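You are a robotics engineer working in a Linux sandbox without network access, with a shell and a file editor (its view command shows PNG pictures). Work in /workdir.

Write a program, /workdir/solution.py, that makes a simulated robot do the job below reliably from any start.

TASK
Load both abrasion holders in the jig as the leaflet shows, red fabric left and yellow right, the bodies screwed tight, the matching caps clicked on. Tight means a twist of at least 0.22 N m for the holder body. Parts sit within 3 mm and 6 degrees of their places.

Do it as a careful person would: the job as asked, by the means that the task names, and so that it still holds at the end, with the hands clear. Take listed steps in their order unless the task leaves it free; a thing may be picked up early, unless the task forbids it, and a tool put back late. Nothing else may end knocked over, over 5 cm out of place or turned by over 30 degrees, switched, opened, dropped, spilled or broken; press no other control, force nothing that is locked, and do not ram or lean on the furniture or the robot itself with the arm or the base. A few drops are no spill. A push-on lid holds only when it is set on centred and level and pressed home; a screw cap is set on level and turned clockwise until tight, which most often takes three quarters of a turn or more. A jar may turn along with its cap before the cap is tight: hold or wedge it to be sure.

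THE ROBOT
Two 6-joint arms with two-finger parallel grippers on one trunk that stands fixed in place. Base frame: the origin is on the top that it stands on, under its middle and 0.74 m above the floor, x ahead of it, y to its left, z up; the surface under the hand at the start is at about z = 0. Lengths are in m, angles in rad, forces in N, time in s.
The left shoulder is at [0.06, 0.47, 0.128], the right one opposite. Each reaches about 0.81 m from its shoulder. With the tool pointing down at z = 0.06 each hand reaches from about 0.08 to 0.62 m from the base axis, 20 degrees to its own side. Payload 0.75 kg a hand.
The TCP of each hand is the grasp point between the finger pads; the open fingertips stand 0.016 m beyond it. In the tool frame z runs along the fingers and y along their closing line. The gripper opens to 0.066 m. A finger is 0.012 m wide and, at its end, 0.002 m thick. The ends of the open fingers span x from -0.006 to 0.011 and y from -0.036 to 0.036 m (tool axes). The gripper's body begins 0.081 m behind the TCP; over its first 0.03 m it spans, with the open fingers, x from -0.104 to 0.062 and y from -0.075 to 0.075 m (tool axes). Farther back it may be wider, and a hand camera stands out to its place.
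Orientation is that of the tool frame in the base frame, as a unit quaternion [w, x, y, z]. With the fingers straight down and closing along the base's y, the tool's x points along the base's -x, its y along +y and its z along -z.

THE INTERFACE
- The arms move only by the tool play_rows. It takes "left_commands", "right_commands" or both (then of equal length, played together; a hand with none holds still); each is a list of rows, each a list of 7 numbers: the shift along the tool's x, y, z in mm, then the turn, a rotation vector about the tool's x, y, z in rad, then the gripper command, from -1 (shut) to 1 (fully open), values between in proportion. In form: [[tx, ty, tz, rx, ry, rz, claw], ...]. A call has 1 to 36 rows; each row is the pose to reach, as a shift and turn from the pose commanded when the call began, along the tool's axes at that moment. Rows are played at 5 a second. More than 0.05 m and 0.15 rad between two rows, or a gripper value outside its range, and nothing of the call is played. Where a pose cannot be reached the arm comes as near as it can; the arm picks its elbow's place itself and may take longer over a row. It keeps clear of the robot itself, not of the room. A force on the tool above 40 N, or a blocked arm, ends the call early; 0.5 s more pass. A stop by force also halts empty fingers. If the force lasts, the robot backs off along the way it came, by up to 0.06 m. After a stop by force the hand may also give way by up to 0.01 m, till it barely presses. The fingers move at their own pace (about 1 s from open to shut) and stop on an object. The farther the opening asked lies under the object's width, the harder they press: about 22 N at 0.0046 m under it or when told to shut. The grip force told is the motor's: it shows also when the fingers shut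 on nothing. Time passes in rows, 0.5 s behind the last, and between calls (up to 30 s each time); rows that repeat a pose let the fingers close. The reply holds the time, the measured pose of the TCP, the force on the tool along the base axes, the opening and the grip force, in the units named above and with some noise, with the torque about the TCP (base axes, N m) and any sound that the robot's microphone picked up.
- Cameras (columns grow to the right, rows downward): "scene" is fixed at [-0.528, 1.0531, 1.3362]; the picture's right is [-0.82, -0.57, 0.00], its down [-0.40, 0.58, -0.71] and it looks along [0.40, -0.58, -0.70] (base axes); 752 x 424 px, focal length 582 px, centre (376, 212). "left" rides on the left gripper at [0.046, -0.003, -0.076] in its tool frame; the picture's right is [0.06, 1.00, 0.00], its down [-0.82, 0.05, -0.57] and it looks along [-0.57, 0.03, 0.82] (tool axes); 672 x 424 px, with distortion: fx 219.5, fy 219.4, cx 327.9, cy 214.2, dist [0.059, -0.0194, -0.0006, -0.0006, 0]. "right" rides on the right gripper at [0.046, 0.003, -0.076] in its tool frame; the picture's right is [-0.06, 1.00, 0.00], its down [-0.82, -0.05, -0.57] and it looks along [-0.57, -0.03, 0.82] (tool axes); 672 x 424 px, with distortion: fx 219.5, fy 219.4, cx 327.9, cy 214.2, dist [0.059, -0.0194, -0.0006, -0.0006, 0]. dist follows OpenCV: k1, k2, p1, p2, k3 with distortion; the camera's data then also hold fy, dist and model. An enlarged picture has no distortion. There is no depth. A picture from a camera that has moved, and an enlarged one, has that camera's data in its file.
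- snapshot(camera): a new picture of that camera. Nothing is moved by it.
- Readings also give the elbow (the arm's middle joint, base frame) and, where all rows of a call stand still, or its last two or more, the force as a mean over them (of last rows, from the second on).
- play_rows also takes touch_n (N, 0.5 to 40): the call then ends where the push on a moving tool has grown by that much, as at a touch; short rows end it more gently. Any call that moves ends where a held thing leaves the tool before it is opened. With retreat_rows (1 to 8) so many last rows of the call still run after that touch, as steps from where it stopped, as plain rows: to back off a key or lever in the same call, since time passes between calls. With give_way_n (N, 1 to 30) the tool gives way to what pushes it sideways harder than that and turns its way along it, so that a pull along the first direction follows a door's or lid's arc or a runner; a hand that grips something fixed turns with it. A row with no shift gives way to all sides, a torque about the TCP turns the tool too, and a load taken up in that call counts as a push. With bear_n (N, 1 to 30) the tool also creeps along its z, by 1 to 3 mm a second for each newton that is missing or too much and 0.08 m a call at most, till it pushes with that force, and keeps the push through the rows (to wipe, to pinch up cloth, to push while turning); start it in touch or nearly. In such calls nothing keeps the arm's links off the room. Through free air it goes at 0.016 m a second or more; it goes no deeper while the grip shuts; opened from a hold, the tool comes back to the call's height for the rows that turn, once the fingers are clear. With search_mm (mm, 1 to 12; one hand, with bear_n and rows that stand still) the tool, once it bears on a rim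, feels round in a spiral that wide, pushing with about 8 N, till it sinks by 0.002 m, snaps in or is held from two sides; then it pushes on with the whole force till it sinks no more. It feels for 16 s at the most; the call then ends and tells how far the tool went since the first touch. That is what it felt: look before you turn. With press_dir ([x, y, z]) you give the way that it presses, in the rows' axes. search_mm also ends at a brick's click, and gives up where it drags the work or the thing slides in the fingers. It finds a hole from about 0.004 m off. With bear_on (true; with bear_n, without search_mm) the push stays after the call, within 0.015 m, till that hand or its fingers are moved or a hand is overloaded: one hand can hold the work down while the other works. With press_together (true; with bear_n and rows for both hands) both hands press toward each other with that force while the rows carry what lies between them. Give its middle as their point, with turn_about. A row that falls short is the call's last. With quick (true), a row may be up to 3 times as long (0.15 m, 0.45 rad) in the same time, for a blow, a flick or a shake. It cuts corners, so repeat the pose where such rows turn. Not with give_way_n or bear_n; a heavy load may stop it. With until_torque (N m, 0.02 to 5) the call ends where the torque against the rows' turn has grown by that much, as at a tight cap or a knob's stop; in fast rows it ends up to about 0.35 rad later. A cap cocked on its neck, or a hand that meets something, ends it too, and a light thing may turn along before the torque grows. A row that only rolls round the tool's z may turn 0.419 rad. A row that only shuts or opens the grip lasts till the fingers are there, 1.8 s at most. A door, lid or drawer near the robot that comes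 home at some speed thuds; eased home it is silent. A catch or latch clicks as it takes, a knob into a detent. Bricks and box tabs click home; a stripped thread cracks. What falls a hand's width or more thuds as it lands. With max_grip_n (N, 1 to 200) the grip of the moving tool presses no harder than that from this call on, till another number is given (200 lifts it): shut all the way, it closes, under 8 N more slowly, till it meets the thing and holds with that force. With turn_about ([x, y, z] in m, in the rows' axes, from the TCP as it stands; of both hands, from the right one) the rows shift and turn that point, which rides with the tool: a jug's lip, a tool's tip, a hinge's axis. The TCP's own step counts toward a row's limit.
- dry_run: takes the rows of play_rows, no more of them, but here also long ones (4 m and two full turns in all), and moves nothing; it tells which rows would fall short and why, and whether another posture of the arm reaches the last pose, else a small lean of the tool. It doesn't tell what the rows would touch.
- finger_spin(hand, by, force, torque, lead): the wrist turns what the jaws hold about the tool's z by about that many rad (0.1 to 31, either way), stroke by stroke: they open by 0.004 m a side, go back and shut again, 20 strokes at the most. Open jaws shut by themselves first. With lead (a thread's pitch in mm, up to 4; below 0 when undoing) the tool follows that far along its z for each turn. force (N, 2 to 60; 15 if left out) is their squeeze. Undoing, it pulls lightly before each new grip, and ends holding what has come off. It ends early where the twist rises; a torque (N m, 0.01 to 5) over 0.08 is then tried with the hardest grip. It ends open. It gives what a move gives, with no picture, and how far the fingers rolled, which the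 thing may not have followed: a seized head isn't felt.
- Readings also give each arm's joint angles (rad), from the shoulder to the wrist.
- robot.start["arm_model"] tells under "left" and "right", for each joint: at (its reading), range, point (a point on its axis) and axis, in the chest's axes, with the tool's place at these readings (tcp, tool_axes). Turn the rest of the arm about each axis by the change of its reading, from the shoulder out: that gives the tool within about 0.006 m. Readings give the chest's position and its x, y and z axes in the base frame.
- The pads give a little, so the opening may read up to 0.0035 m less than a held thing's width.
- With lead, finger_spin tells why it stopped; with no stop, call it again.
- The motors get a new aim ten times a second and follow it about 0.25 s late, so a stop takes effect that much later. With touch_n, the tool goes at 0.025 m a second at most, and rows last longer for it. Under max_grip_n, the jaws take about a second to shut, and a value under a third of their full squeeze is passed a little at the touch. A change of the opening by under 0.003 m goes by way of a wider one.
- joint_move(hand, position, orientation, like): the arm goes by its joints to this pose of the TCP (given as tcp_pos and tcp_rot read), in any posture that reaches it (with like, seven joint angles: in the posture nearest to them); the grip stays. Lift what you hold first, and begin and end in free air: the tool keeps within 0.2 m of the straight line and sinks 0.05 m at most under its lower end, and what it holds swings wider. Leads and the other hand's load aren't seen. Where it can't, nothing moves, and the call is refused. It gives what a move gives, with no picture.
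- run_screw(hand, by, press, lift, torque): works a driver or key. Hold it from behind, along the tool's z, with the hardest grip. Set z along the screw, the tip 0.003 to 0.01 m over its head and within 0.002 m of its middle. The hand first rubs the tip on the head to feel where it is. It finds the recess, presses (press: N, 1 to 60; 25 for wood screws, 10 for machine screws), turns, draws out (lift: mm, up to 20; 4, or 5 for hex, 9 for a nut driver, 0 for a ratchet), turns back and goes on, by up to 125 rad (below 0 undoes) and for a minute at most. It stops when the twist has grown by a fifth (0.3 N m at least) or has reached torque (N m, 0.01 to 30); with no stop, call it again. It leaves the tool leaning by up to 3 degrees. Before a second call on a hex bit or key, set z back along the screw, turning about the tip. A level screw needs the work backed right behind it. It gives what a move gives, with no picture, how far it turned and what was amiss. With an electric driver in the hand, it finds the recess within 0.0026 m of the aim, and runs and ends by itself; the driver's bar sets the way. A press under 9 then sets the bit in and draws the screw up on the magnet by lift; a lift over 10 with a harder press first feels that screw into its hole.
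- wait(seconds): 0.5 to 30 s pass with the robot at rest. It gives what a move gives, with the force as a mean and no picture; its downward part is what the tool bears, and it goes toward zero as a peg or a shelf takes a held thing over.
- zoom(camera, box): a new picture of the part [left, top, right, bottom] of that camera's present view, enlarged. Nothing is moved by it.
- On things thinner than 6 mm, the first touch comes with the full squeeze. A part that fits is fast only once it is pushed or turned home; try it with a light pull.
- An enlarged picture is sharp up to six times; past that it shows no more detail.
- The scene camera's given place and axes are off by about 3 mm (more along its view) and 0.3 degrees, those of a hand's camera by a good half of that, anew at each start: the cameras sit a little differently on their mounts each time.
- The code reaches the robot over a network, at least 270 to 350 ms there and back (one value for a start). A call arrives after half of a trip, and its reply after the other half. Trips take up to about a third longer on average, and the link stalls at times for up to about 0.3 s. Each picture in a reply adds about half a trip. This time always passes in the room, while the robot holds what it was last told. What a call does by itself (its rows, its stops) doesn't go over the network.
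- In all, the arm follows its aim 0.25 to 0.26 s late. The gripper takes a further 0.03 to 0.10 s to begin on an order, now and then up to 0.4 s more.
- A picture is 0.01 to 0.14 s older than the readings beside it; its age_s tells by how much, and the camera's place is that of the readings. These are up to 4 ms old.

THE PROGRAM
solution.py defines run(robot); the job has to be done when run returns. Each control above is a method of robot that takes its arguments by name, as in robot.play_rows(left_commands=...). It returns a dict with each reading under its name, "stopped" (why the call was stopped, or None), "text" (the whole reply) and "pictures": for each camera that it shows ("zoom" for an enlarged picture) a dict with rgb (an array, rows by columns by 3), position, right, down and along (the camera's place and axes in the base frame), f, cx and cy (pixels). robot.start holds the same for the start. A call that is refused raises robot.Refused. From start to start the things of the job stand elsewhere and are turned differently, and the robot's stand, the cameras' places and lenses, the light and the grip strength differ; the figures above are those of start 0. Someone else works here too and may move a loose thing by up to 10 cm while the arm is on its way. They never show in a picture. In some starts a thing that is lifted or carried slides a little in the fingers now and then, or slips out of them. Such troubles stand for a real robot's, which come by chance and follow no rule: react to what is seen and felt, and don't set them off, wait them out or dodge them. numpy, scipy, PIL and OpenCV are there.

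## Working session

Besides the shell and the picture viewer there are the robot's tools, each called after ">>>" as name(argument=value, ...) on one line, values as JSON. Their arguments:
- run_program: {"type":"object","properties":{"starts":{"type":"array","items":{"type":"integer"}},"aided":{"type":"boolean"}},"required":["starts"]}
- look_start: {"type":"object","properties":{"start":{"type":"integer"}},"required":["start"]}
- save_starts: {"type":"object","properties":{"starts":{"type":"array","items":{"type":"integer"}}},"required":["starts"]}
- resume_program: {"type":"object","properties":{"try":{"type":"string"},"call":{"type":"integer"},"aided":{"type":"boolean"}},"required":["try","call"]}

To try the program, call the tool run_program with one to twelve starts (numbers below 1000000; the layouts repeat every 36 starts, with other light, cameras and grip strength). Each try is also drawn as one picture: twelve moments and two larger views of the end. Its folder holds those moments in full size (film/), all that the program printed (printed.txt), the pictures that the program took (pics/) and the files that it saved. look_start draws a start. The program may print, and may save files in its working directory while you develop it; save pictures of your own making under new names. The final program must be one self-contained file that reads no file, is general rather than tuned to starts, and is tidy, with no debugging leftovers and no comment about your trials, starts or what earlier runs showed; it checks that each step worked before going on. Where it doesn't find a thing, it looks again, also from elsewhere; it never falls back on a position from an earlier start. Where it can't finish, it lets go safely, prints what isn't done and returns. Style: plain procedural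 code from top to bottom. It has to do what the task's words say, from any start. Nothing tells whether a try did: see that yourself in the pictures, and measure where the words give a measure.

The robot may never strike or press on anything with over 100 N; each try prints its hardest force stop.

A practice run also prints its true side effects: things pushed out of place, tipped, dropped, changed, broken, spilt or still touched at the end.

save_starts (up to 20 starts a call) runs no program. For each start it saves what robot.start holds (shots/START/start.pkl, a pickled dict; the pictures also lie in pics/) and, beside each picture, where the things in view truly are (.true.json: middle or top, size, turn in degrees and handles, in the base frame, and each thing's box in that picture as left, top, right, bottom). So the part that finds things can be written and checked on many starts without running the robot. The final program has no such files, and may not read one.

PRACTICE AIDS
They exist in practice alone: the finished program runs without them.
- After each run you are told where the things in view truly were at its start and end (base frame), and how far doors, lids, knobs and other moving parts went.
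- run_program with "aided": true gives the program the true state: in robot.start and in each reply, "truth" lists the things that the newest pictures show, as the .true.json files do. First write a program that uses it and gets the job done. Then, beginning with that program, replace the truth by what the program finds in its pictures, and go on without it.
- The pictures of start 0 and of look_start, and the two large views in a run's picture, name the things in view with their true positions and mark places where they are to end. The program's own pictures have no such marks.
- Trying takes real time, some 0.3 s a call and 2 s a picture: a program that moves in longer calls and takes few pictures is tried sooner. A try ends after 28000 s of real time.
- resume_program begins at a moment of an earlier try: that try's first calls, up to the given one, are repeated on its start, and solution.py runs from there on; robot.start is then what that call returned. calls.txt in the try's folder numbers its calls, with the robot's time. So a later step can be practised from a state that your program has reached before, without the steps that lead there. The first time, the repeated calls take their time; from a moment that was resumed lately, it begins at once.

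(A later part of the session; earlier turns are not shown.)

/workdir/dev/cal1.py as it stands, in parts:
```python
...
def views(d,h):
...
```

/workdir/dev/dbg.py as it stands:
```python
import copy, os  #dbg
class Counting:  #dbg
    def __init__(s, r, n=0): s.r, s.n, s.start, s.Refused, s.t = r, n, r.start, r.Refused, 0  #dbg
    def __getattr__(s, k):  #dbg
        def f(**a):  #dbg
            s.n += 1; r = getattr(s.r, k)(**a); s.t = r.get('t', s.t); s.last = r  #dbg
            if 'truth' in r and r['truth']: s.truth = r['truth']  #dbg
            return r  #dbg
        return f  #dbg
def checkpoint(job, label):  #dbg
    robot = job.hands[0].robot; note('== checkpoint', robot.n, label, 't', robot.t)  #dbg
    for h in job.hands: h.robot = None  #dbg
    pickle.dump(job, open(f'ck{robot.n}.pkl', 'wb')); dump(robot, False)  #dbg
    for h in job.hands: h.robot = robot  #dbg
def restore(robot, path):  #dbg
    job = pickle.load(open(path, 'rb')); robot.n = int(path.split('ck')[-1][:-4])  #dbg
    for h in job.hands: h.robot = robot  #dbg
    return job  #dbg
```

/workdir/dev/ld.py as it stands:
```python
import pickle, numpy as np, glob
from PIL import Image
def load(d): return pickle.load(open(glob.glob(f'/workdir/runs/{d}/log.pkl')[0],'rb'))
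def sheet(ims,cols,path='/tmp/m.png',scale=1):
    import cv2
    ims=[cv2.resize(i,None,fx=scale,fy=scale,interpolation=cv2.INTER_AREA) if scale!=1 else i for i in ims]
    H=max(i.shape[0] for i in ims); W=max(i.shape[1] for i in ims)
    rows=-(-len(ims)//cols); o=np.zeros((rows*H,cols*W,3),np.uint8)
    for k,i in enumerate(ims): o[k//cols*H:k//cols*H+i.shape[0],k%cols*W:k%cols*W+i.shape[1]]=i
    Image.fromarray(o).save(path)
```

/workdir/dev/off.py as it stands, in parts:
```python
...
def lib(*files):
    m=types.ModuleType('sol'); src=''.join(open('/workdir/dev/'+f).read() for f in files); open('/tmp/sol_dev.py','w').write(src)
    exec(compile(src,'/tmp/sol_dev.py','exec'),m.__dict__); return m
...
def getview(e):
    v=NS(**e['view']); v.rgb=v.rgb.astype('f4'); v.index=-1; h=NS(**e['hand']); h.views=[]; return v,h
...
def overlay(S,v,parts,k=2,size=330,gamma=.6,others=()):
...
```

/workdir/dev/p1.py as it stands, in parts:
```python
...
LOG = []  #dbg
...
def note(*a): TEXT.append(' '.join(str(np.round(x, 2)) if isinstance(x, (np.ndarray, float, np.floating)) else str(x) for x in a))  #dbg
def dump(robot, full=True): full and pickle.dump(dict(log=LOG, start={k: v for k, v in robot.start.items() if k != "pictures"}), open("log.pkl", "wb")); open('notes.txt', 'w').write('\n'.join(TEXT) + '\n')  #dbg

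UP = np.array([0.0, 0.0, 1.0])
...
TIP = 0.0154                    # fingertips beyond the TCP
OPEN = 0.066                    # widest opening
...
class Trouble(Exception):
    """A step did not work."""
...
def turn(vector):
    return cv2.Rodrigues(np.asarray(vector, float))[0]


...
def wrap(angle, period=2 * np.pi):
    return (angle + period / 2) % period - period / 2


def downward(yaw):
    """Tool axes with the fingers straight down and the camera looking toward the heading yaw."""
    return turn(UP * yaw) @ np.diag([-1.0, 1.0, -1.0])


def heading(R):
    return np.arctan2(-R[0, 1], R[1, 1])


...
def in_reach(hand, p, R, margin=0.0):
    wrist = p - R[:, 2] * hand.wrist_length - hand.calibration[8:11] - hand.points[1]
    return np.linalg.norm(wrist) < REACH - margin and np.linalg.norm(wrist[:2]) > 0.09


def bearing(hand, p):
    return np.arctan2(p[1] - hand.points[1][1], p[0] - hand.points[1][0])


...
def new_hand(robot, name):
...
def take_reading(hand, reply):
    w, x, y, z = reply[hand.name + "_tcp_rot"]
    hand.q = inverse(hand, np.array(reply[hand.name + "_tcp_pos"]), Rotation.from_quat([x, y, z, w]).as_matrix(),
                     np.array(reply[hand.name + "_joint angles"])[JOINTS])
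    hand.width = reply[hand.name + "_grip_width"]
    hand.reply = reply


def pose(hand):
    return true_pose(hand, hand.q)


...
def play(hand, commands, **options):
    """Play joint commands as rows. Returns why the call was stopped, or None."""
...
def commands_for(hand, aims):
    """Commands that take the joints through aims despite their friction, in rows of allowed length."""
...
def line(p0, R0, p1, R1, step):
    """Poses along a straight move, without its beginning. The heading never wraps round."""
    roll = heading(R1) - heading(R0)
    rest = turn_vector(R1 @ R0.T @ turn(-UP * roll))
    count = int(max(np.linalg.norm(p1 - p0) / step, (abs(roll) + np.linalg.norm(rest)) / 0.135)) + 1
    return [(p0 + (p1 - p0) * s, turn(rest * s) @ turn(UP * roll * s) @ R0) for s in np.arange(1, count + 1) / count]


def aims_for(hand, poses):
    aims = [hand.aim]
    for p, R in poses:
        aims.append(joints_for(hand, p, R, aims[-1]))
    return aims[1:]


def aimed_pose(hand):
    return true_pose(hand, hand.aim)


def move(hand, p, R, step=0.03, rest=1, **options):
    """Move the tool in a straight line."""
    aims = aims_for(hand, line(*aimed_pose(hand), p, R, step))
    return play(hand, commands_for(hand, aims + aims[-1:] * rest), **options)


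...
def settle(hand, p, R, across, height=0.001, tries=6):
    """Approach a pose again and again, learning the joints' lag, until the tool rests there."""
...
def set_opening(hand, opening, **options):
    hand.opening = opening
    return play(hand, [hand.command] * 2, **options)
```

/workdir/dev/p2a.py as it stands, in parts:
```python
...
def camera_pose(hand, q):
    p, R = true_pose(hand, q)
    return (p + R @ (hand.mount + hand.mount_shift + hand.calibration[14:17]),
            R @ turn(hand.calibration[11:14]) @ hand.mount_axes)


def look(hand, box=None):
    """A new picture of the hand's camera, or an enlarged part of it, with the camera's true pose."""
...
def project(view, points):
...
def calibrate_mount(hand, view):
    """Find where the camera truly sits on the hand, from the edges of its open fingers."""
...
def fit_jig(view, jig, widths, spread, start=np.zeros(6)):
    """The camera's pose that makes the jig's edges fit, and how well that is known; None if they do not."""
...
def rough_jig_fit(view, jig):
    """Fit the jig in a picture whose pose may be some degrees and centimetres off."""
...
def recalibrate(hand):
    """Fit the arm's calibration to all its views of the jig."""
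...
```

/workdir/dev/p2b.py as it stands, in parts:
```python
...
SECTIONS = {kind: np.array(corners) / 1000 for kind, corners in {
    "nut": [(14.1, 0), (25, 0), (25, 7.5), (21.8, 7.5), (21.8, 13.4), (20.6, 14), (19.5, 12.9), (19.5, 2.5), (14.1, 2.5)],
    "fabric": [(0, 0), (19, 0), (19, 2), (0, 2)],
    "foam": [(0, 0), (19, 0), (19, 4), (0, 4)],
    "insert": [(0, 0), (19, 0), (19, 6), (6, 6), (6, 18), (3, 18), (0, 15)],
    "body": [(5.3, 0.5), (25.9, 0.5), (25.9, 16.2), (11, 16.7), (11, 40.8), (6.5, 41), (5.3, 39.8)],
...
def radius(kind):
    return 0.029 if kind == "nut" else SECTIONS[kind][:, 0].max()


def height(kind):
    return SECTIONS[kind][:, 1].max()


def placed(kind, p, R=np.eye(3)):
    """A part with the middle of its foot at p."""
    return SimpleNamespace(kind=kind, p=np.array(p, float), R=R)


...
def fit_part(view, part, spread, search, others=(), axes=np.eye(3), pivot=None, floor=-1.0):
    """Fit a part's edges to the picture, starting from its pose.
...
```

View /tmp/m.png

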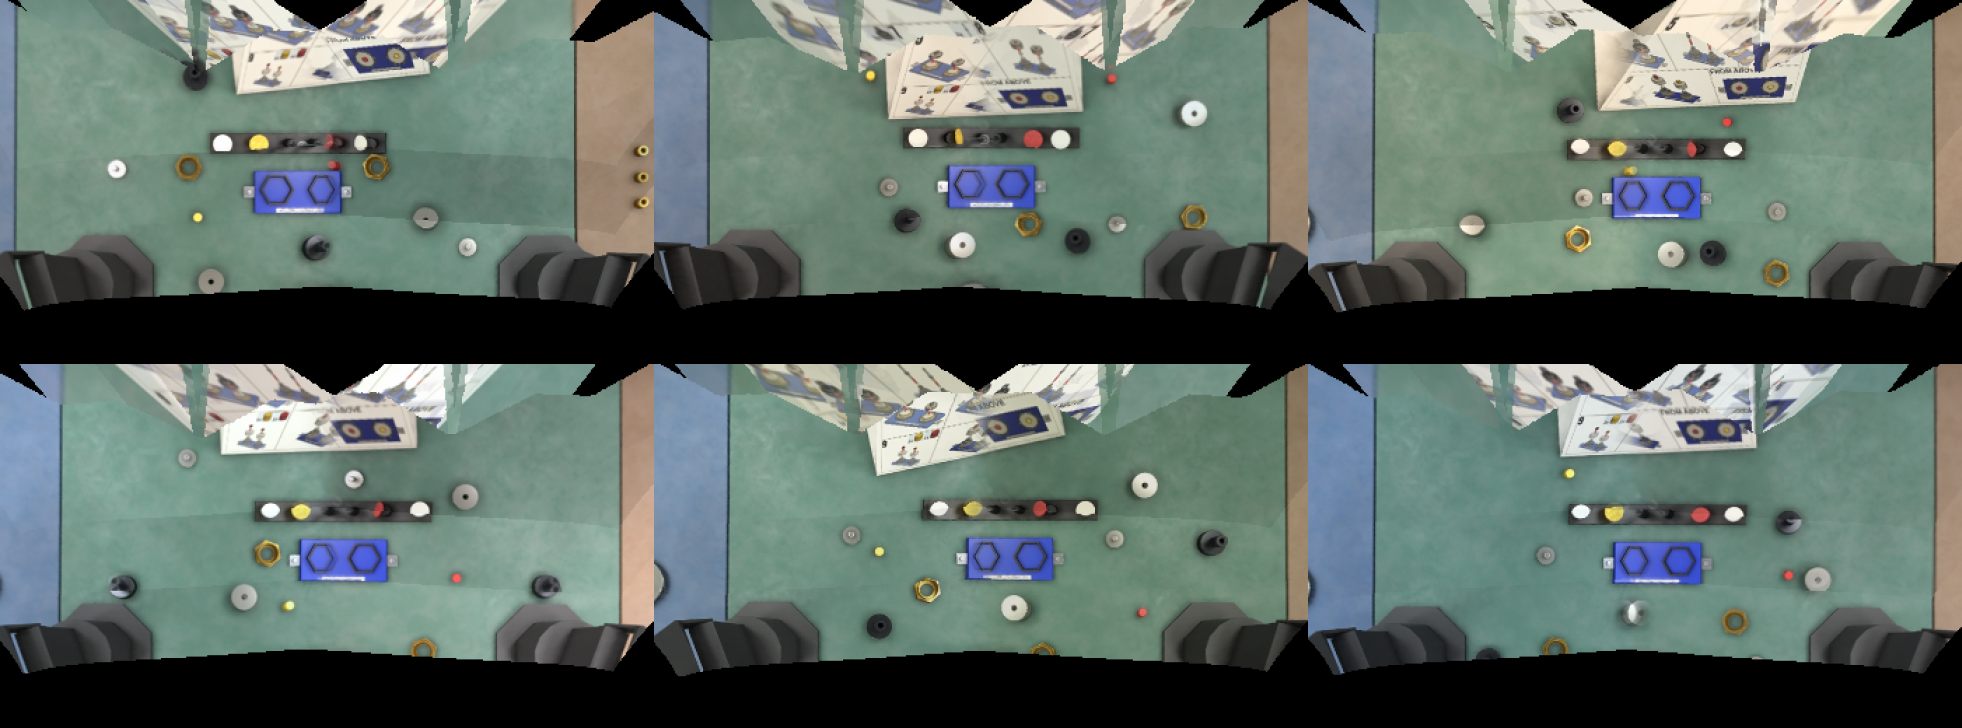

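```bash
cd /workdir/dev
cat > p3a.py <<'E'


# ---------------------------------------------------------------- keeping clear

def posts(job, without=()):
    """Everything that stands on the table as upright cylinders: rows of x, y, radius and top."""
    rows = [[0, 0, 0.06, 0.04], [-0.01, 0, 0.035, 0.6]]
    for hand in job.hands:
        rows += [[*hand.points[1][:2], 0.112, 0.02], [*hand.points[1][:2], 0.075, 0.09]]
    for y in np.linspace(-0.085, 0.085, 18):
        rows += [[*(job.jig[:2] + [x, y]), 0.01, 0.0123] for x in (-0.04, -0.017, 0.006, 0.03)]
    rows += [[*(job.jig[:2] + [0, y]), 0.014, 0.007] for y in (-0.106, 0.106)]
    rows += [[*(job.jig[:2] + [RACK, y]), 0.022, 0.005] for y in np.linspace(-0.17, 0.17, 30)]
    rows += [[*(job.jig[:2] + [RACK, y]), 0.012, 0.019] for y in PEDESTALS]
    rows += [[*(job.jig[:2] + [RACK, y]), 0.012, 0.026] for y in SOCKETS]
    for part in job.parts:
        if part.place != "hand" and not any(part is other for other in without):
            section = SECTIONS[part.kind]
            for r in np.unique(section[section[:, 0] > 0.004, 0]):
                top = section[section[:, 0] >= r, 1].max()
                rows.append([*(part.p + part.R[:, 2] * top)[:2], radius(part.kind) if r == section[:, 0].max() else r,
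                             part.p[2] + part.R[2, 2] * top + r * np.hypot(*part.R[:2, 2])])
    return np.concatenate([rows, job.leaflet])


def clearance(obstacles, p, yaw, opening, load=None):
    """Least distance of the downward gripper, and of its load (radius, depth under the TCP), from the posts."""
    x, y = ((obstacles[:, :2] - p[:2]) @ downward(yaw)[:2, :2]).T
    rise = obstacles[:, 3] - (p[2] - TIP)
    gaps = []
    for level, back, front, side in ((0, 0.002 + 0.45 * rise, 0.011 + 0.3 * rise, opening / 2 + 0.003 + 0.42 * rise),
                                     (0.085, 0.104, 0.065, 0.075)):
        if level == 0:
            back, front, side = np.clip(back, 0.002, 0.04), np.clip(front, 0.011, 0.04), np.clip(side, opening / 2, 0.075)
        aside = np.hypot(np.maximum(np.maximum(-back - x, x - front), 0), np.maximum(np.abs(y) - side, 0))
        gaps.append(np.maximum(aside - obstacles[:, 2], level - rise))
    if load is not None:
        gaps.append(np.maximum(np.hypot(x, y) - load[0] - obstacles[:, 2], p[2] - load[1] - obstacles[:, 3]))
    return np.min(gaps)


def load_size(hand):
    if hand.load is None:
        return None
    return radius(hand.load.kind) + 0.005, max(hand.held.p[2], TIP)


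def can_stand(hand, p, yaw, margin=0.0):
    return in_reach(hand, p, downward(yaw), margin) and abs(yaw) < 3.0 and abs(yaw - bearing(hand, p)) < 2.7


def plan_route(job, hand, p, yaw):
    """Waypoints (place, heading) over the obstacles to a place above p, as low as is safe."""
    start, R = aimed_pose(hand)
    obstacles = posts(job)
    hubs = [np.array([x, y * hand.side, 0]) for x, y in ((0.27, 0.25), (0.2, 0.15), (0.33, 0.38), (0.2, 0.3), (0.3, 0.1))]
    routes = [[]] + [[(hub, heading(R) + (yaw - heading(R)) * share)] for share in (0.5, 0, 1) for hub in hubs]
    best = (-1.0, None)
    for via in routes:
        corners = [(start, heading(R)), *via, (p, yaw)]
        stations = [(a + (b - a) * s, u + (v - u) * s) for (a, u), (b, v) in zip(corners, corners[1:])
                    for s in np.linspace(0, 1, int(np.linalg.norm((b - a)[:2]) / 0.015 + abs(v - u) / 0.15) + 2)]
        for level in np.arange(max(min(start[2], p[2]), 0.04), 0.27, 0.01):
            high = [(np.r_[at[:2], level], u) for at, u in stations]
            if not all(can_stand(hand, at, u, -0.002) for at, u in high):
                break
            ends = np.array([min(np.linalg.norm((at - end)[:2]) for end in (start, p)) for at, _ in high])
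            gaps = np.array([clearance(obstacles, at, u, hand.opening, load_size(hand)) for at, u in high])
            spare = (gaps - np.minimum(0.006 + 0.3 * ends, 0.02)).min()
            if spare > best[0]:
                best = (spare, [(np.r_[at[:2], level], u) for at, u in corners])
            if spare >= 0:
                return best[1]
    if best[0] < -0.008:
        raise Trouble("there is no free way")
    return best[1]


def travel(job, hand, p, yaw, rest=2):
    """Rise, cross over the obstacles and come down to p."""
    make_way(job, hand)
    route = plan_route(job, hand, p, yaw)
    if aimed_pose(hand)[0][2] > route[0][0][2]:
        route = route[1:]
    if p[2] > route[-1][0][2]:
        route = route[:-1]
    poses = [aimed_pose(hand)]
    for at, u in route + [(p, yaw)]:
        upright = np.linalg.norm((at - poses[-1][0])[:2]) < 0.002
        poses += line(*poses[-1], at, downward(u), 0.025 if upright or hand.load else 0.04) + [(at, downward(u))]
    aims = aims_for(hand, poses[1:])
    if play(hand, commands_for(hand, aims + aims[-1:] * (rest - 1))):
        raise Trouble("the arm was stopped on its way")


def park(job, hand):
    hand.trim = np.zeros(3)
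    job.working = hand
    travel(job, hand, np.array([0.27, 0.42 * hand.side, 0.17]), -0.3 * hand.side, rest=1)
    job.working = None


def make_way(job, hand):
    if job.working not in (None, hand):
        park(job, job.working)
    job.working = hand


# ---------------------------------------------------------------- gripping and setting down

RACK = 0.10                     # the rack behind the middle of the jig
PEDESTALS = (0.165, 0.095, -0.095, -0.165)
SOCKETS = (0.026, -0.026)
# How each kind is held: fingertips above its foot, width there, opening to go round it, place along the tool's x.
GRIPS = {kind: SimpleNamespace(tips=tips, width=width, opening=opening, x=x) for kind, (tips, width, opening, x) in {
    "nut": (0.0095, 0.0436, 0.06, 0.004),
    "fabric": (-0.0008, 0.038, 0.054, 0.0045),
    "foam": (0.0, 0.038, 0.054, 0.0045),
    "insert": (0.0095, 0.012, 0.028, 0.004),
    "body": (0.005, 0.052, 0.066, 0.002),
    "spindle": (0.068, 0.01, 0.026, 0.003),
    "weight": (0.008, 0.052, 0.066, 0.003),
    "cap": (0.004, 0.018, 0.034, 0.004),
}.items()}


def grip_place(kind, foot, yaw):
    return foot + UP * (GRIPS[kind].tips + TIP) - downward(yaw)[:, 0] * GRIPS[kind].x


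def in_tool(part, p, R):
    return placed(part.kind, (part.p - p) @ R, R.T @ part.R)


def load_pose(hand):
    p, R = pose(hand)
    return placed(hand.held.kind, p + R @ hand.held.p, R @ hand.held.R)


def lower(hand, p, R, step=0.008):
    """Come straight down to p, making up for what the arm falls short or drifts on the way."""
    stopped = move(hand, p, R, step, rest=2)
    note('   lower', (pose(hand)[0] - p) * 1000, np.array(hand.reply[hand.name + '_force']))  #dbg
    return stopped


def look_at_jig(job, hand):
    """A picture whose pose, and with it the arm's, is set right by the jig that it shows."""
    view = look(hand)
    seen = fit_jig(view, job.jig, (5, 3, 2, 2), np.array([0.002] * 3 + [0.005] * 3))
    if seen is not None:
        tip = view.tool[0] + view.tool[1][:, 2] * TIP
        change = seen.p + seen.R @ view.R.T @ (tip - view.p) - tip
        hand.trim = hand.trim + change
        view.p, view.tool = view.p + change, pose(hand)
        note('   trim', hand.trim * 1000)  #dbg
    return view


def measure_load(hand, view):
    """Find how the part sits in the fingers."""
    p, R = pose(hand)
    spread = np.array([0.003, 0.003, 0.0003, 0.01, 0.08 if hand.held.kind == "nut" else 0, 0.04])
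    seen = fit_part(view, load_pose(hand), spread, 0.004, axes=R[:, [0, 2, 1]], pivot=p + R[:, 2] * TIP)
    LOG[view.index].setdefault('fits', []).append(seen)  #dbg
    note('   held', view.index, seen.kind, seen.quality, seen.shown, getattr(seen, 'x', np.zeros(6)) * 1000)  #dbg
    if seen.quality > 0.4:
        hand.held = in_tool(seen, p, R)
    return seen.quality > 0.4


def pick(job, hand, part, yaw):
    grip = GRIPS[part.kind]
    R = downward(yaw)
    hand.trim, hand.opening = np.zeros(3), OPEN
    above = grip_place(part.kind, part.p, yaw)
    above[2] = part.p[2] + height(part.kind) + TIP + 0.014
    travel(job, hand, above, yaw)
    view = look_at_jig(job, hand) if part.place == "rack" else look(hand)
    seen = fit_part(view, part, np.array([0.01, 0.01, 0.001, 0, 0, 0.2 if part.kind == "nut" else 0]), 0.008,
                    floor=0.03 if part.kind == "spindle" else -1)
    LOG[view.index].setdefault('fits', []).append(seen)  #dbg
    note('   seen', view.index, part.name, seen.quality, seen.shown, (seen.p - part.p) * 1000)  #dbg
    if part.kind != "spindle":
        part.p, part.R = seen.p, seen.R
    goal = grip_place(part.kind, part.p, yaw)
    hand.opening = grip.opening
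    settle(hand, goal + UP * (0.006 if part.kind != "spindle" else 0.028), R, 0.0012, 0.001, 4)
    lower(hand, goal, R)
    set_opening(hand, 0.0)
    note('   gripped', part.name, hand.width * 1000, hand.reply[hand.name + '_grip_force'], (pose(hand)[0] - goal) * 1000)  #dbg
    hand.load, hand.held, part.place = part, in_tool(part, *pose(hand)), "hand"
    hand.held.p[1] = 0
    move(hand, goal + UP * (0.03 if part.kind == "spindle" else 0.02), R, 0.008, rest=2)
    measure_load(hand, look(hand))
    note('   lifted', hand.width * 1000, hand.held.p * 1000)  #dbg


def tool_for(hand, foot, yaw):
    """The tool's pose that stands the held part upright with its foot there."""
    R = downward(yaw)
    lean = np.cross(R @ hand.held.R[:, 2], UP)
    if np.linalg.norm(lean) > 0.02:
        R = turn(lean) @ R
    return foot - R @ hand.held.p, R


def nut_heading(hand, yaw):
    """The heading nearest to yaw at which the held nut's flats match the pocket's."""
    axes = downward(yaw) @ hand.held.R
    return yaw - wrap(np.arctan2(axes[1, 0], axes[0, 0]), np.pi / 3)


def hover(job, hand, foot, yaw, across=0.0006):
    if hand.held.kind == "nut":
        yaw = nut_heading(hand, yaw)
    travel(job, hand, tool_for(hand, foot + UP * 0.012, yaw)[0], yaw)
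    measure_load(hand, look_at_jig(job, hand))
    if hand.held.kind == "nut":
        yaw = nut_heading(hand, yaw)
    settle(hand, *tool_for(hand, foot, yaw), across)
    return yaw


def let_go(job, hand, place):
    part = hand.load
    at = load_pose(hand)
    part.p, part.R, part.place = at.p, at.R, place
    set_opening(hand, GRIPS[part.kind].opening)
    hand.load = None
    p, R = aimed_pose(hand)
    move(hand, np.r_[p[:2], at.p[2] + height(part.kind) + TIP + 0.02], R, 0.012, rest=2)
E
cat > e5.py <<'E'
KIND={'ring nut':'nut','red fabric disc':'fabric','yellow fabric disc':'fabric','foam disc':'foam','steel insert':'insert','holder body':'body','spindle':'spindle','loading weight':'weight','red marker cap':'cap','yellow marker cap':'cap'}
def setup(robot):
    job=SimpleNamespace(hands=[new_hand(robot,n) for n in('left','right')],parts=[],leaflet=np.zeros((0,4)),working=None)
    for t in robot.start['truth']:
        k=KIND[t['name']]; q=placed(k,[*t['centre'][:2],t['foot_top_z'][0]],turn(UP*np.radians(t['yaw']-30))); q.name=t['name']; q.place='rack' if k in('fabric','foam','spindle') else 'mat'; job.parts.append(q)
    job.jig=np.mean([q.p for q in job.parts if q.kind=='spindle'],0)*[1,1,0]-[.1,0,0]
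    for h in job.hands: park(job,h)
    for h in job.hands:
        s=h.side; make_way(job,h)
        for k,(x,y,z,yaw) in enumerate(((0,0.09,0.15,0),(0,0.07,0.07,0),(0,0.05,0.07,-1.4),(-0.02,0.14,0.12,-1.3),(0.0,0.12,0.22,0.3))):
            move(h,job.jig+[x,y*s,z],downward(yaw*s),0.04,rest=2); v=look(h)
            if k==0:
                calibrate_mount(h,v); v.p,v.R=camera_pose(h,v.q)
            f=rough_jig_fit(v,job.jig) if k<2 else fit_jig(v,job.jig,(8,5,3,2),np.array([.01]*3+[.03]*3))
            if f: h.views.append(f); recalibrate(h)
    return job
def nearest(job,kind,x,y): return min((q for q in job.parts if q.kind==kind),key=lambda q:np.hypot(q.p[0]-x,q.p[1]-y))
def put(job,h,foot,entry,yaw,over=0.002,place='jig'):
    yaw=hover(job,h,np.r_[foot[:2],entry+0.003],yaw)
    measure_load(h,look_at_jig(job,h)); note('   at hover',(load_pose(h).p-foot)*1000)
    lower(h,*tool_for(h,foot-UP*over,yaw)); note('   down',(load_pose(h).p-foot)*1000)
    let_go(job,h,place); look_at_jig(job,h); LOG[-1]['after']=1
    note('   truth',[(t['name'],t['centre'],t['tilt'],t['yaw']) for t in getattr(h.robot,'truth',[]) if np.hypot(*(np.array(t['centre'][:2])-foot[:2]))<0.03])
E
cat > e5run.py <<'E'
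def run(robot):
    robot=Counting(robot)
    try:
        job=setup(robot); checkpoint(job,'calibrated')
        L,Rr=job.hands; P=job.jig+[0,0.05,0]
        pick(job,Rr,nearest(job,'fabric',.364,-.125),1.57)
        put(job,Rr,np.array([0.15,-0.07,0.0]),0.002,1.0,0.0,'mat'); q=nearest(job,'fabric',.15,-.07); q.p[2]=0
        checkpoint(job,'relay')
        pick(job,L,nearest(job,'nut',.264,.15),-1.4)
        put(job,L,P+UP*.008,0.0123,-0.5); checkpoint(job,'nut')
        pick(job,L,q,0.0)
        put(job,L,P+UP*.0225,0.022,-0.5,0); checkpoint(job,'fabric')
        pick(job,L,nearest(job,'foam',.362,.125),-1.57)
        put(job,L,P+UP*.0225,0.022,-0.5,0); checkpoint(job,'foam')
        pick(job,Rr,nearest(job,'insert',.153,-.184),0.5)
        put(job,Rr,P+UP*.0165,0.022,0.5); checkpoint(job,'insert')
    finally: dump(robot)
E
cat p1.py dbg.py p2a.py p2b.py p3a.py e5.py e5run.py > ../solution.py
```

```text
(no output)
```

>>> run_program(starts=[0], aided=true)

```text
start 0: the program ran to its end; ended at 226 s after 119 calls; force stops 0; side effects: none; picture: runs/009_start0/film.png
truly, at the start (base frame, m): ring nut middle [0.264, 0.15, 0.007], turned 140.0 degrees; red fabric disc middle [0.364, -0.125, 0.02], turned 87.0 degrees; foam disc middle [0.362, 0.125, 0.021], turned 90.0 degrees; steel insert middle [0.097, 0.006, 0.009], turned -170.0 degrees; spindle middle [0.362, -0.014, 0.051], turned 90.0 degrees; loading weight middle [0.34, 0.306, 0.012], turned -37.0 degrees; ring nut middle [0.467, -0.396, 0.007], turned -158.0 degrees; yellow fabric disc middle [0.362, 0.055, 0.02], turned 90.0 degrees; foam disc middle [0.362, -0.205, 0.021], turned 90.0 degrees; steel insert middle [0.153, -0.184, 0.009], turned 133.0 degrees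; spindle middle [0.362, -0.066, 0.051], turned 90.0 degrees; loading weight middle [0.267, -0.407, 0.012], turned 76.0 degrees; holder body middle [0.071, 0.253, 0.021], turned 145.0 degrees; red marker cap middle [0.181, 0.006, 0.008], turned -2.0 degrees; holder body middle [0.029, -0.258, 0.021], turned -29.0 degrees; yellow marker cap middle [0.151, 0.18, 0.008], turned -9.0 degrees
truly, at the end (base frame, m): ring nut middle [0.262, 0.01, 0.015], turned -150.0 degrees; foam disc middle [0.262, 0.01, 0.014], turned 151.0 degrees; steel insert middle [0.097, 0.006, 0.009], turned -170.0 degrees; spindle middle [0.362, -0.014, 0.051], turned 90.0 degrees; loading weight middle [0.34, 0.306, 0.012], turned -37.0 degrees; ring nut middle [0.467, -0.396, 0.007], turned -158.0 degrees; yellow fabric disc middle [0.362, 0.055, 0.02], turned 90.0 degrees; foam disc middle [0.362, -0.205, 0.021], turned 90.0 degrees; steel insert middle [0.262, 0.01, 0.025], turned 134.0 degrees; spindle middle [0.362, -0.066, 0.051], turned 90.0 degrees; loading weight middle [0.267, -0.407, 0.012], turned 76.0 degrees; holder body middle [0.071, 0.253, 0.021], turned 145.0 degrees; red marker cap middle [0.181, 0.006, 0.008], turned -2.0 degrees; holder body middle [0.029, -0.258, 0.021], turned -29.0 degrees; yellow marker cap middle [0.151, 0.18, 0.008], turned -9.0 degrees; leaflet middle [0.553, 0.091, 0.133], turned -91.0 degrees
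```

```bash
cd /workdir/dev; grep -v "jig fit\|  cal " ../runs/009_start0/notes.txt | sed 's/  */ /g' | cut -c1-170; cat > show.py <<'E'
from off import *
import cv2
S=lib('p1.py','p2a.py','p2b.py')
L=load(sys.argv[1])['log']; ims=[]
sel=sys.argv[2:]
idx=[int(a) for a in sel if a.isdigit()] or [i for i,e in enumerate(L) if e['kind']=='pic' and ('fits' in e or 'after' in e)]
full='full' in sel
for i in idx:
    e=L[i]; v,h=getview(e); fits=e.get('fits',[])
    if 'pose' in e: v.p,v.R=e['pose']
    im=overlay(S,v,fits,k=2,size=None,gamma=.8) if fits else cv2.resize(v.rgb.astype('u1'),None,fx=2,fy=2)
    if not full: im=im[130:610,420:900]
    im=np.ascontiguousarray(im); cv2.putText(im,str(i),(5,25),0,.9,(255,255,0),2); ims.append(im)
sheet(ims,3 if full else 6,scale=.5 if full else .68 if len(ims)>6 else .68)
E
python3 show.py 009_start0
```

```text
 mount left [-0.59 0.73 1.68] 0.96 0.1
 mount right [ 0.85 -0.79 0.12] 0.98 0.24
== checkpoint 23 calibrated t 45.0
 trim [ 0.38 -0.44 1.19]
 seen 24 red fabric disc 0.95 59 [ 0.49 -0.84 0.49]
 settle 0 [-0.26 3.82 9.01] [ 1.71 -13.29 -10.48 10.44 9.01 1.45] [0. 0. 0. 0. 0. 0.]
 settle 1 [ 0.08 -0.49 -1.32] [ 4.18 0.49 4.09 -12.83 -5.28 5.78] [ 1.71 -13.29 -10.48 10.44 9.01 1.45]
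 settle 2 [-0.31 -0.04 -0.77] [ 0.17 0.44 2.09 0.72 -2.49 -1.33] [ 3.81 -13.04 -8.44 4.02 6.37 4.34]
 lower [-0.1 -0.47 0.14] [0.8 2. 4.2]
 gripped red fabric disc 36.7 21.7 [ 0.09 -0.88 -0.76]
 held 31 fabric 0.81 43 [ -0.28 1.18 0.06 -5.07 0. -22.22]
 lifted 36.7 [ 3.35 0.05 15.1 ]
 trim [ 0.09 -0.12 0.09]
 held 33 fabric 0.77 44 [ 0.03 0.37 -0.06 -2.1 -0. 10.4 ]
 settle 0 [ 1.55 -1.54 -1.16] [ -0.19 2.07 1.25 -10.57 2.48 5.63] [ 3.81 -13.04 -8.44 4.02 6.37 4.34]
 settle 1 [ 0.47 -0.02 -0.25] [ 0.01 -0.35 1.57 -2.84 -3.13 1.59] [ 3.61 -10.98 -7.19 -6.55 8.85 9.97]
 trim [ 0.23 0.13 -0.07]
 held 36 fabric 0.74 43 [-0.02 -0.17 -0.07 -4.38 -0. 6.03]
 at hover [ 1.2 -0.32 4.72]
 lower [ 0.82 -0.61 0.38] [0.2 1.8 4.2]
 down [ 0.87 -0.55 0.36]
 trim [ 0.14 0.22 -0.07]
 truth [('red fabric disc', [0.151, -0.071, 0.001], 0, 54.0)]
== checkpoint 41 relay t 78.1
 seen 43 ring nut 0.55 346 [-0.15 -0.13 0.49]
 settle 0 [ 0.72 -3.37 7.27] [ 1.83 -12.12 -10.68 2.7 8.98 3.14] [0. 0. 0. 0. 0. 0.]
 settle 1 [-0.57 0.26 0.65] [ 2.26 -3.65 2.99 -3.08 -1.18 5.49] [ 1.83 -12.12 -10.68 2.7 8.98 3.14]
 lower [-0.28 0.87 0.97] [ 0.2 -2.2 2.7]
 gripped ring nut 43.3 21.9 [0.13 0.48 0.45]
 held 49 nut 0.47 288 [ 0.19 0.44 -0.34 16.31 7.86 12.1 ]
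 lifted 43.3 [ 3.99 -0.47 25.73]
 trim [-0.15 -0.11 0.06]
 held 51 nut 0.51 284 [ 0.32 -0.24 -0.3 -2.59 -2.08 23.4 ]
 settle 0 [ 0.74 0.04 -2.56] [ 0.8 4.56 1.14 -5.97 -4.82 3.01] [ 1.83 -12.12 -10.68 2.7 8.98 3.14]
 settle 1 [-0.58 0.61 0.85] [-1.16 -4.25 4.38 4.73 -0.93 1.01] [ 2.63 -7.56 -9.53 -3.27 4.16 6.14]
 settle 2 [ 0.02 1.13 -0.15] [-0.52 -2.74 5.41 -1.06 -1.81 -0.21] [ 2.05 -9.68 -7.34 -0.91 3.7 6.65]
 settle 3 [-0.67 -0.27 -0.06] [ 1.46 -0.54 1.17 -0.09 -1.45 1.36] [ 1.79 -11.05 -4.64 -1.43 2.79 6.54]
 trim [-0.19 -0.09 0.16]
 held 56 nut 0.42 281 [ -0.65 -1.61 0.08 -3.51 4.06 -35.43]
 at hover [ 0.65 -0.32 8.76]
 lower [0.07 0.06 4.07] [-1.5 4.5 7.2]
 down [0.26 0.09 2.04]
 trim [-0.34 -0.31 0.39]
 truth [('ring nut', [0.262, 0.011, 0.015], 0, -150.0)]
== checkpoint 61 nut t 117.3
 seen 62 red fabric disc 0.88 59 [ 0.56 -0.29 -0.34]
 settle 0 [ 0.28 0.35 -0.3 ] [ 1.27 3.21 -5.02 -5.27 6.61 2.3 ] [ 1.79 -11.05 -4.64 -1.43 2.79 6.54]
 lower [ 0.77 -0.54 1.2 ] [-0.3 -1.4 10. ]
 gripped red fabric disc 36.2 21.9 [ 0.97 -0.64 1.19]
 held 67 fabric 0.84 45 [ 0.02 0.7 -0.4 1.95 -0. -22.74]
 lifted 36.2 [ 5.52 -0.41 16.6 ]
 trim [ 0.13 -0.23 0.19]
 held 69 fabric 0.83 46 [-0.24 0.46 -0.01 1.46 -0. -6.86]
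 settle 0 [-0.46 -0.81 0.56] [ 2.82 0.68 -3.26 -3.51 1.66 -2.36] [ 1.79 -11.05 -4.64 -1.43 2.79 6.54]
 settle 1 [-0.08 0.48 -0.03] [ 0.46 -1.36 2.48 -1.85 -0.76 -1.44] [ 3.2 -10.71 -6.27 -3.19 3.62 5.36]
 trim [0.05 0.07 0.07]
 held 72 fabric 0.67 45 [ 0.14 -0.85 -0.01 1.1 -0. 0.89]
 at hover [-0. 0.48 3.2 ]
 lower [0.64 0.85 0.4 ] [ 0.5 -1.7 3.1]
 down [0.64 0.86 0.4 ]
 trim [-0.03 0.01 -0.02]
 truth [('ring nut', [0.262, 0.011, 0.015], 0, -150.0), ('red fabric disc', [0.263, 0.011, 0.012], 0, 27.0)]
== checkpoint 77 fabric t 144.1
 trim [2.01 1.09 1.21]
 seen 78 foam disc 0.78 58 [ 1.33 0.93 -0.13]
 settle 0 [-1.28 -1.19 1.7 ] [-0.07 -4.11 0.7 9.83 0.25 -3.99] [ 3.2 -10.71 -6.27 -3.19 3.62 5.36]
 settle 1 [ 0.23 0.05 -0.7 ] [ 0.85 2.35 -1.41 -3.32 0.71 2.73] [ 3.13 -14.82 -5.57 6.64 3.87 1.38]
 lower [ 0.63 0.77 -0.29] [ 1.4 -2.1 3.5]
 gripped foam disc 36.6 22.6 [ 0.02 1.36 -2.25]
 held 84 foam 0.71 42 [ 0.01 1.05 -0.37 2.75 -0. -25.18]
 lifted 36.6 [ 3.11 -0.36 14.3 ]
 trim [ 0.09 -0.26 0.08]
 held 86 foam 0.76 42 [ 0.13 0.21 -0.13 1.03 -0. -49.6 ]
 settle 0 [ 1.44 0.39 -0.76] [ 0.4 2.03 -1.26 -8.63 -0.44 3.57] [ 3.13 -14.82 -5.57 6.64 3.87 1.38]
 settle 1 [ 0.53 0.48 -0.84] [-0.37 2.14 -0.92 -2.57 1.42 3.59] [ 3.33 -13.81 -6.2 2.33 3.65 3.16]
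 settle 2 [ 1.23 1.68 -1.05] [-1.87 -3.54 9.87 -4.42 -7.67 -0.11] [ 3.15 -12.73 -6.66 1.04 4.36 4.96]
 settle 3 [-0.35 -1.23 0.46] [ 1.53 4.93 -10.42 0.21 7.97 -1.33] [ 1.27 -16.27 3.21 -3.38 -3.31 4.85]
 settle 4 [ 0.34 -1.24 1.46] [ 0.3 4.89 -13.82 0.12 11.46 -2.39] [ 2.04 -13.81 -2. -3.27 0.68 4.19]
 settle 5 [-1.16 -0.52 0.46] [ 1.32 -1.01 0.3 3.13 0.01 5.65] [ 2.19 -11.36 -8.91 -3.21 6.41 2.99]
 trim [ 0.04 -0.15 0.21]
 held 93 foam 0.69 42 [ -0.09 0.09 0.09 -0.57 0. -21.12]
 at hover [-0.7 -0.45 2.61]
 lower [-1.31 1.13 0.7 ] [-5. 9.7 2.6]
 down [-1.27 1.1 0.69]
 trim [-0.07 0.22 -0.01]
 truth [('ring nut', [0.262, 0.011, 0.015], 0, -150.0), ('red fabric disc', [0.263, 0.011, 0.012], 0, 27.0), ('foam disc', [0.262, 0.01, 0.014], 0, 151.0)]
== checkpoint 98 foam t 183.3
 seen 100 steel insert 0.44 124 [ 0.32 0.27 -0.7 ]
 settle 0 [1.72 0.59 1.38] [-3.96 -6.02 1.98 -1.6 -6.49 -1.99] [ 3.61 -10.98 -7.19 -6.55 8.85 9.97]
 settle 1 [-0.6 -0.29 -0.87] [-0.45 1.6 1.68 4.05 -1.78 -8.42] [ -0.35 -17. -5.21 -8.15 2.36 7.98]
 lower [-0.15 -0.73 -0.15] [0.1 0.9 3.8]
 gripped steel insert 11.1 21.3 [-0.16 -0.93 -1.13]
 held 106 insert 0.56 77 [-1.68 0.64 0.32 -4.27 0. 44.37]
 lifted 11.1 [ 1.98 0.36 24.26]
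 trim [-0.22 -0.15 0.64]
 held 108 insert 0.45 77 [ 1.45 3.08 -0.31 3.5 -0. 87.43]
 settle 0 [-4.24 -1.23 -3.76] [ 3.4 2.13 8.28 9.7 0.3 -4.74] [ -0.35 -17. -5.21 -8.15 2.36 7.98]
 settle 1 [ 1.19 0.95 -0.85] [-0.29 5.75 -6.99 -3.34 1.55 1.42] [ 3.05 -14.86 3.07 1.54 2.67 3.25]
 settle 2 [ 0.98 0.36 -0.24] [-1.38 2.49 -3.51 -0.36 0.66 1.28] [ 2.9 -11.99 -0.43 -0.13 3.44 3.96]
 settle 3 [-0.32 1.26 -0.14] [ 1.81 6.65 -11.48 -0.72 9.07 0.05] [ 2.21 -10.75 -2.18 -0.31 3.77 4.6 ]
 settle 4 [ 0.29 -0.47 -0.36] [ 1.19 -3.24 7.55 -6.16 -7.89 0.38] [ 3.12 -7.42 -7.92 -0.67 8.31 4.63]
 trim [ 0.12 -0.1 0.58]
 held 114 insert 0.45 80 [ 0.44 2.04 0.07 -1.85 0. 18.65]
 at hover [ 0.52 -0.66 6.18]
 lower [ 2.39 -0.25 0.68] [1.5 2.3 3.5]
 down [ 2.53 -0.26 -1.32]
 trim [-0.07 -0.26 0.66]
 truth [('ring nut', [0.262, 0.01, 0.015], 0, -150.0), ('red fabric disc', [0.262, 0.01, 0.011], 0, 27.0), ('foam disc', [0.262, 0.01, 0.014], 0, 151.0), ('steel insert',
== checkpoint 119 insert t 224.8
```

View /tmp/m.png

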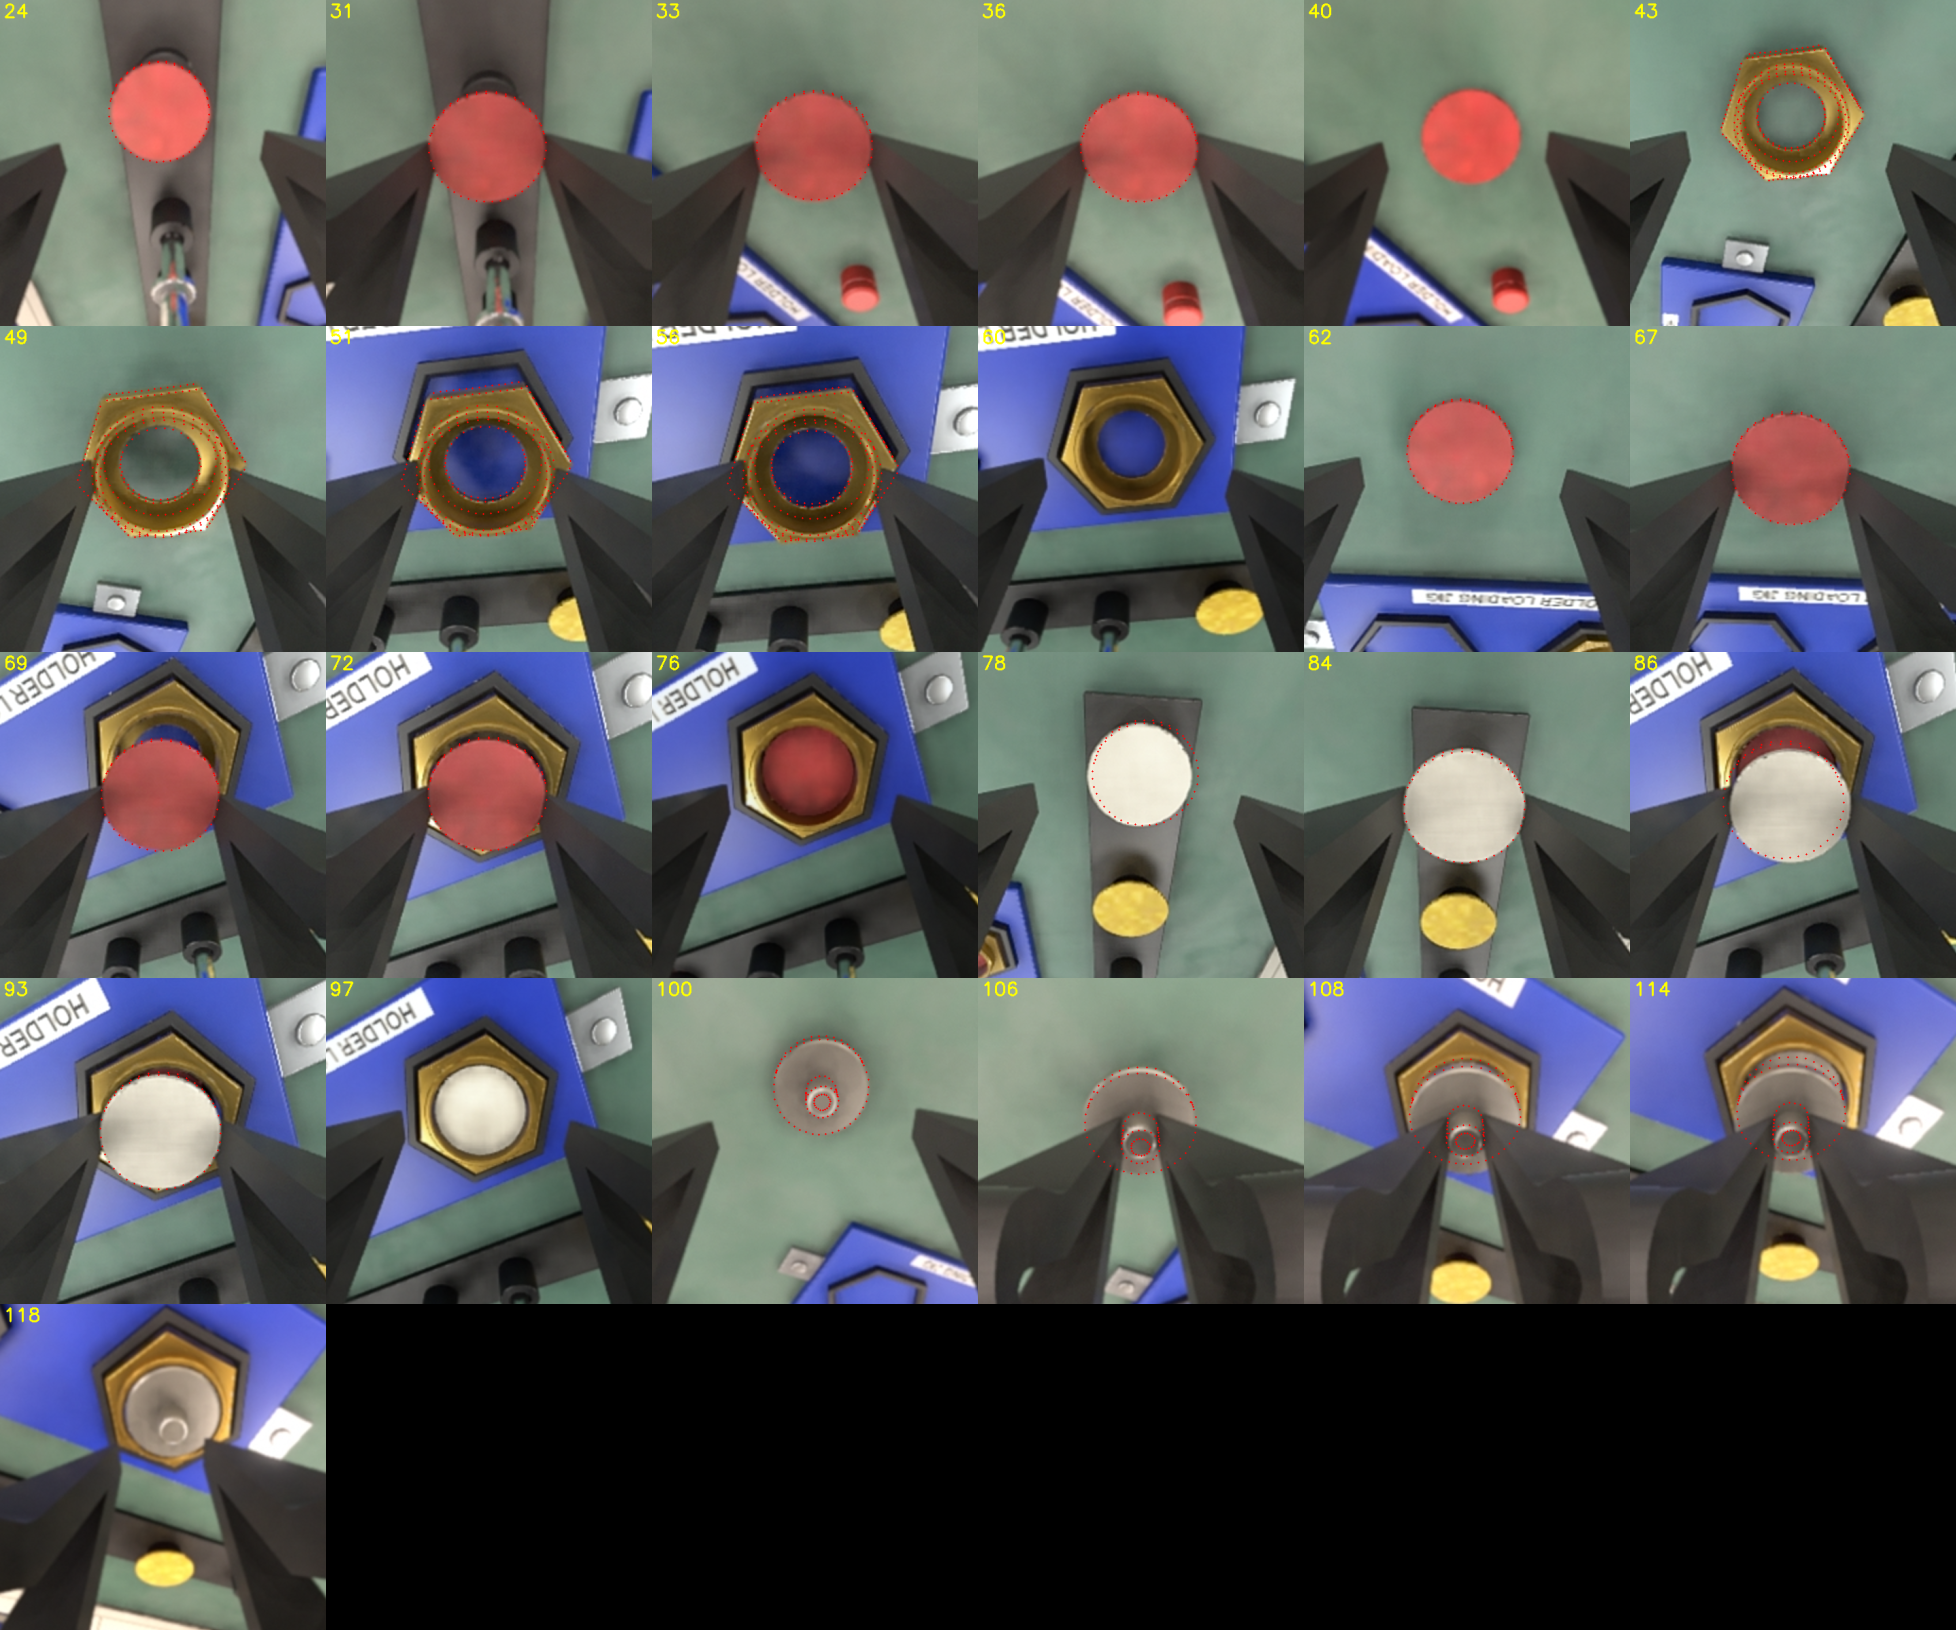

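```bash
cd /workdir/dev
cat > e6run.py <<'E'
def zoom_on(h,v,c,r):
    u=project(v,c+np.array([[a,b,d] for a in(-r,r) for b in(-r,r) for d in(-r*.7,r*.7)]))
    m=u.mean(0); s=max(np.ptp(u[:,0])/672,np.ptp(u[:,1])/424,1/6.)
    box=[int(m[0]-336*s),int(m[1]-212*s),int(m[0]+336*s),int(m[1]+212*s)]
    box=[max(box[0],0),max(box[1],0),min(box[2],672),min(box[3],424)]
    return look(h,box)
def tr(h,P): note('   truth',[(t['name'],t['centre'],t['tilt'],t['yaw'],t['foot_top_z']) for t in getattr(h.robot,'truth',[]) if np.hypot(*(np.array(t['centre'][:2])-P[:2]))<0.03])
def run(robot):
    robot=Counting(robot)
    try:
        job=restore(robot,'/workdir/runs/009_start0/ck119.pkl')
        L,Rr=job.hands; P=job.jig+[0,0.05,0]
        q=nearest(job,'insert',*P[:2]); q.p=P+UP*.0162; q.R=np.eye(3)
        Rr.opening=OPEN
        travel(job,Rr,P+[-0.03,-0.08,0.065],1.2); v=look_at_jig(job,Rr); z=zoom_on(Rr,v,q.p+UP*.009,.022); LOG[-1].update(name='insert',tag='sidez',c=q.p)
        z=zoom_on(Rr,v,job.jig+[.1,.026,.08],.025); LOG[-1].update(name='spindle',tag='sidez',c=job.jig+[.1,.026,.005])
        pick(job,L,nearest(job,'body',.071,.253),-1.2)
        foot=P+UP*0.016
        yaw=hover(job,L,P+UP*0.038,-0.8); look_at_jig(job,L); LOG[-1]['after']=1
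        settle(L,*tool_for(L,P+UP*0.026,yaw),0.0006)
        lower(L,*tool_for(L,foot,yaw)); note('   down',(load_pose(L).p-P)*1000)
        look(L); LOG[-1]['after']=1; tr(L,P)
        checkpoint(job,'body down')
        r=robot.finger_spin(hand='left',by=14,force=15,torque=0.3,lead=1.5); note(r['text'][:1500].split('truth')[0]); take_reading(L,r); note(pose(L)[0]*1000)
        look(L); LOG[-1]['after']=1; tr(L,P)
        checkpoint(job,'spun')
    finally: dump(robot)
E
cat p1.py dbg.py p2a.py p2b.py p3a.py e5.py e6run.py > ../solution.py; tail -3 ../runs/009_start0/calls.txt | cut -c1-200; grep truth ../runs/009_start0/notes.txt | tail -1
```

```text
117 222.9 s play_rows
118 224.8 s play_rows
119 225.2 s snapshot
   truth [('ring nut', [0.262, 0.01, 0.015], 0, -150.0), ('red fabric disc', [0.262, 0.01, 0.011], 0, 27.0), ('foam disc', [0.262, 0.01, 0.014], 0, 151.0), ('steel insert', [0.262, 0.01, 0.025], 0, 134.0)]
```

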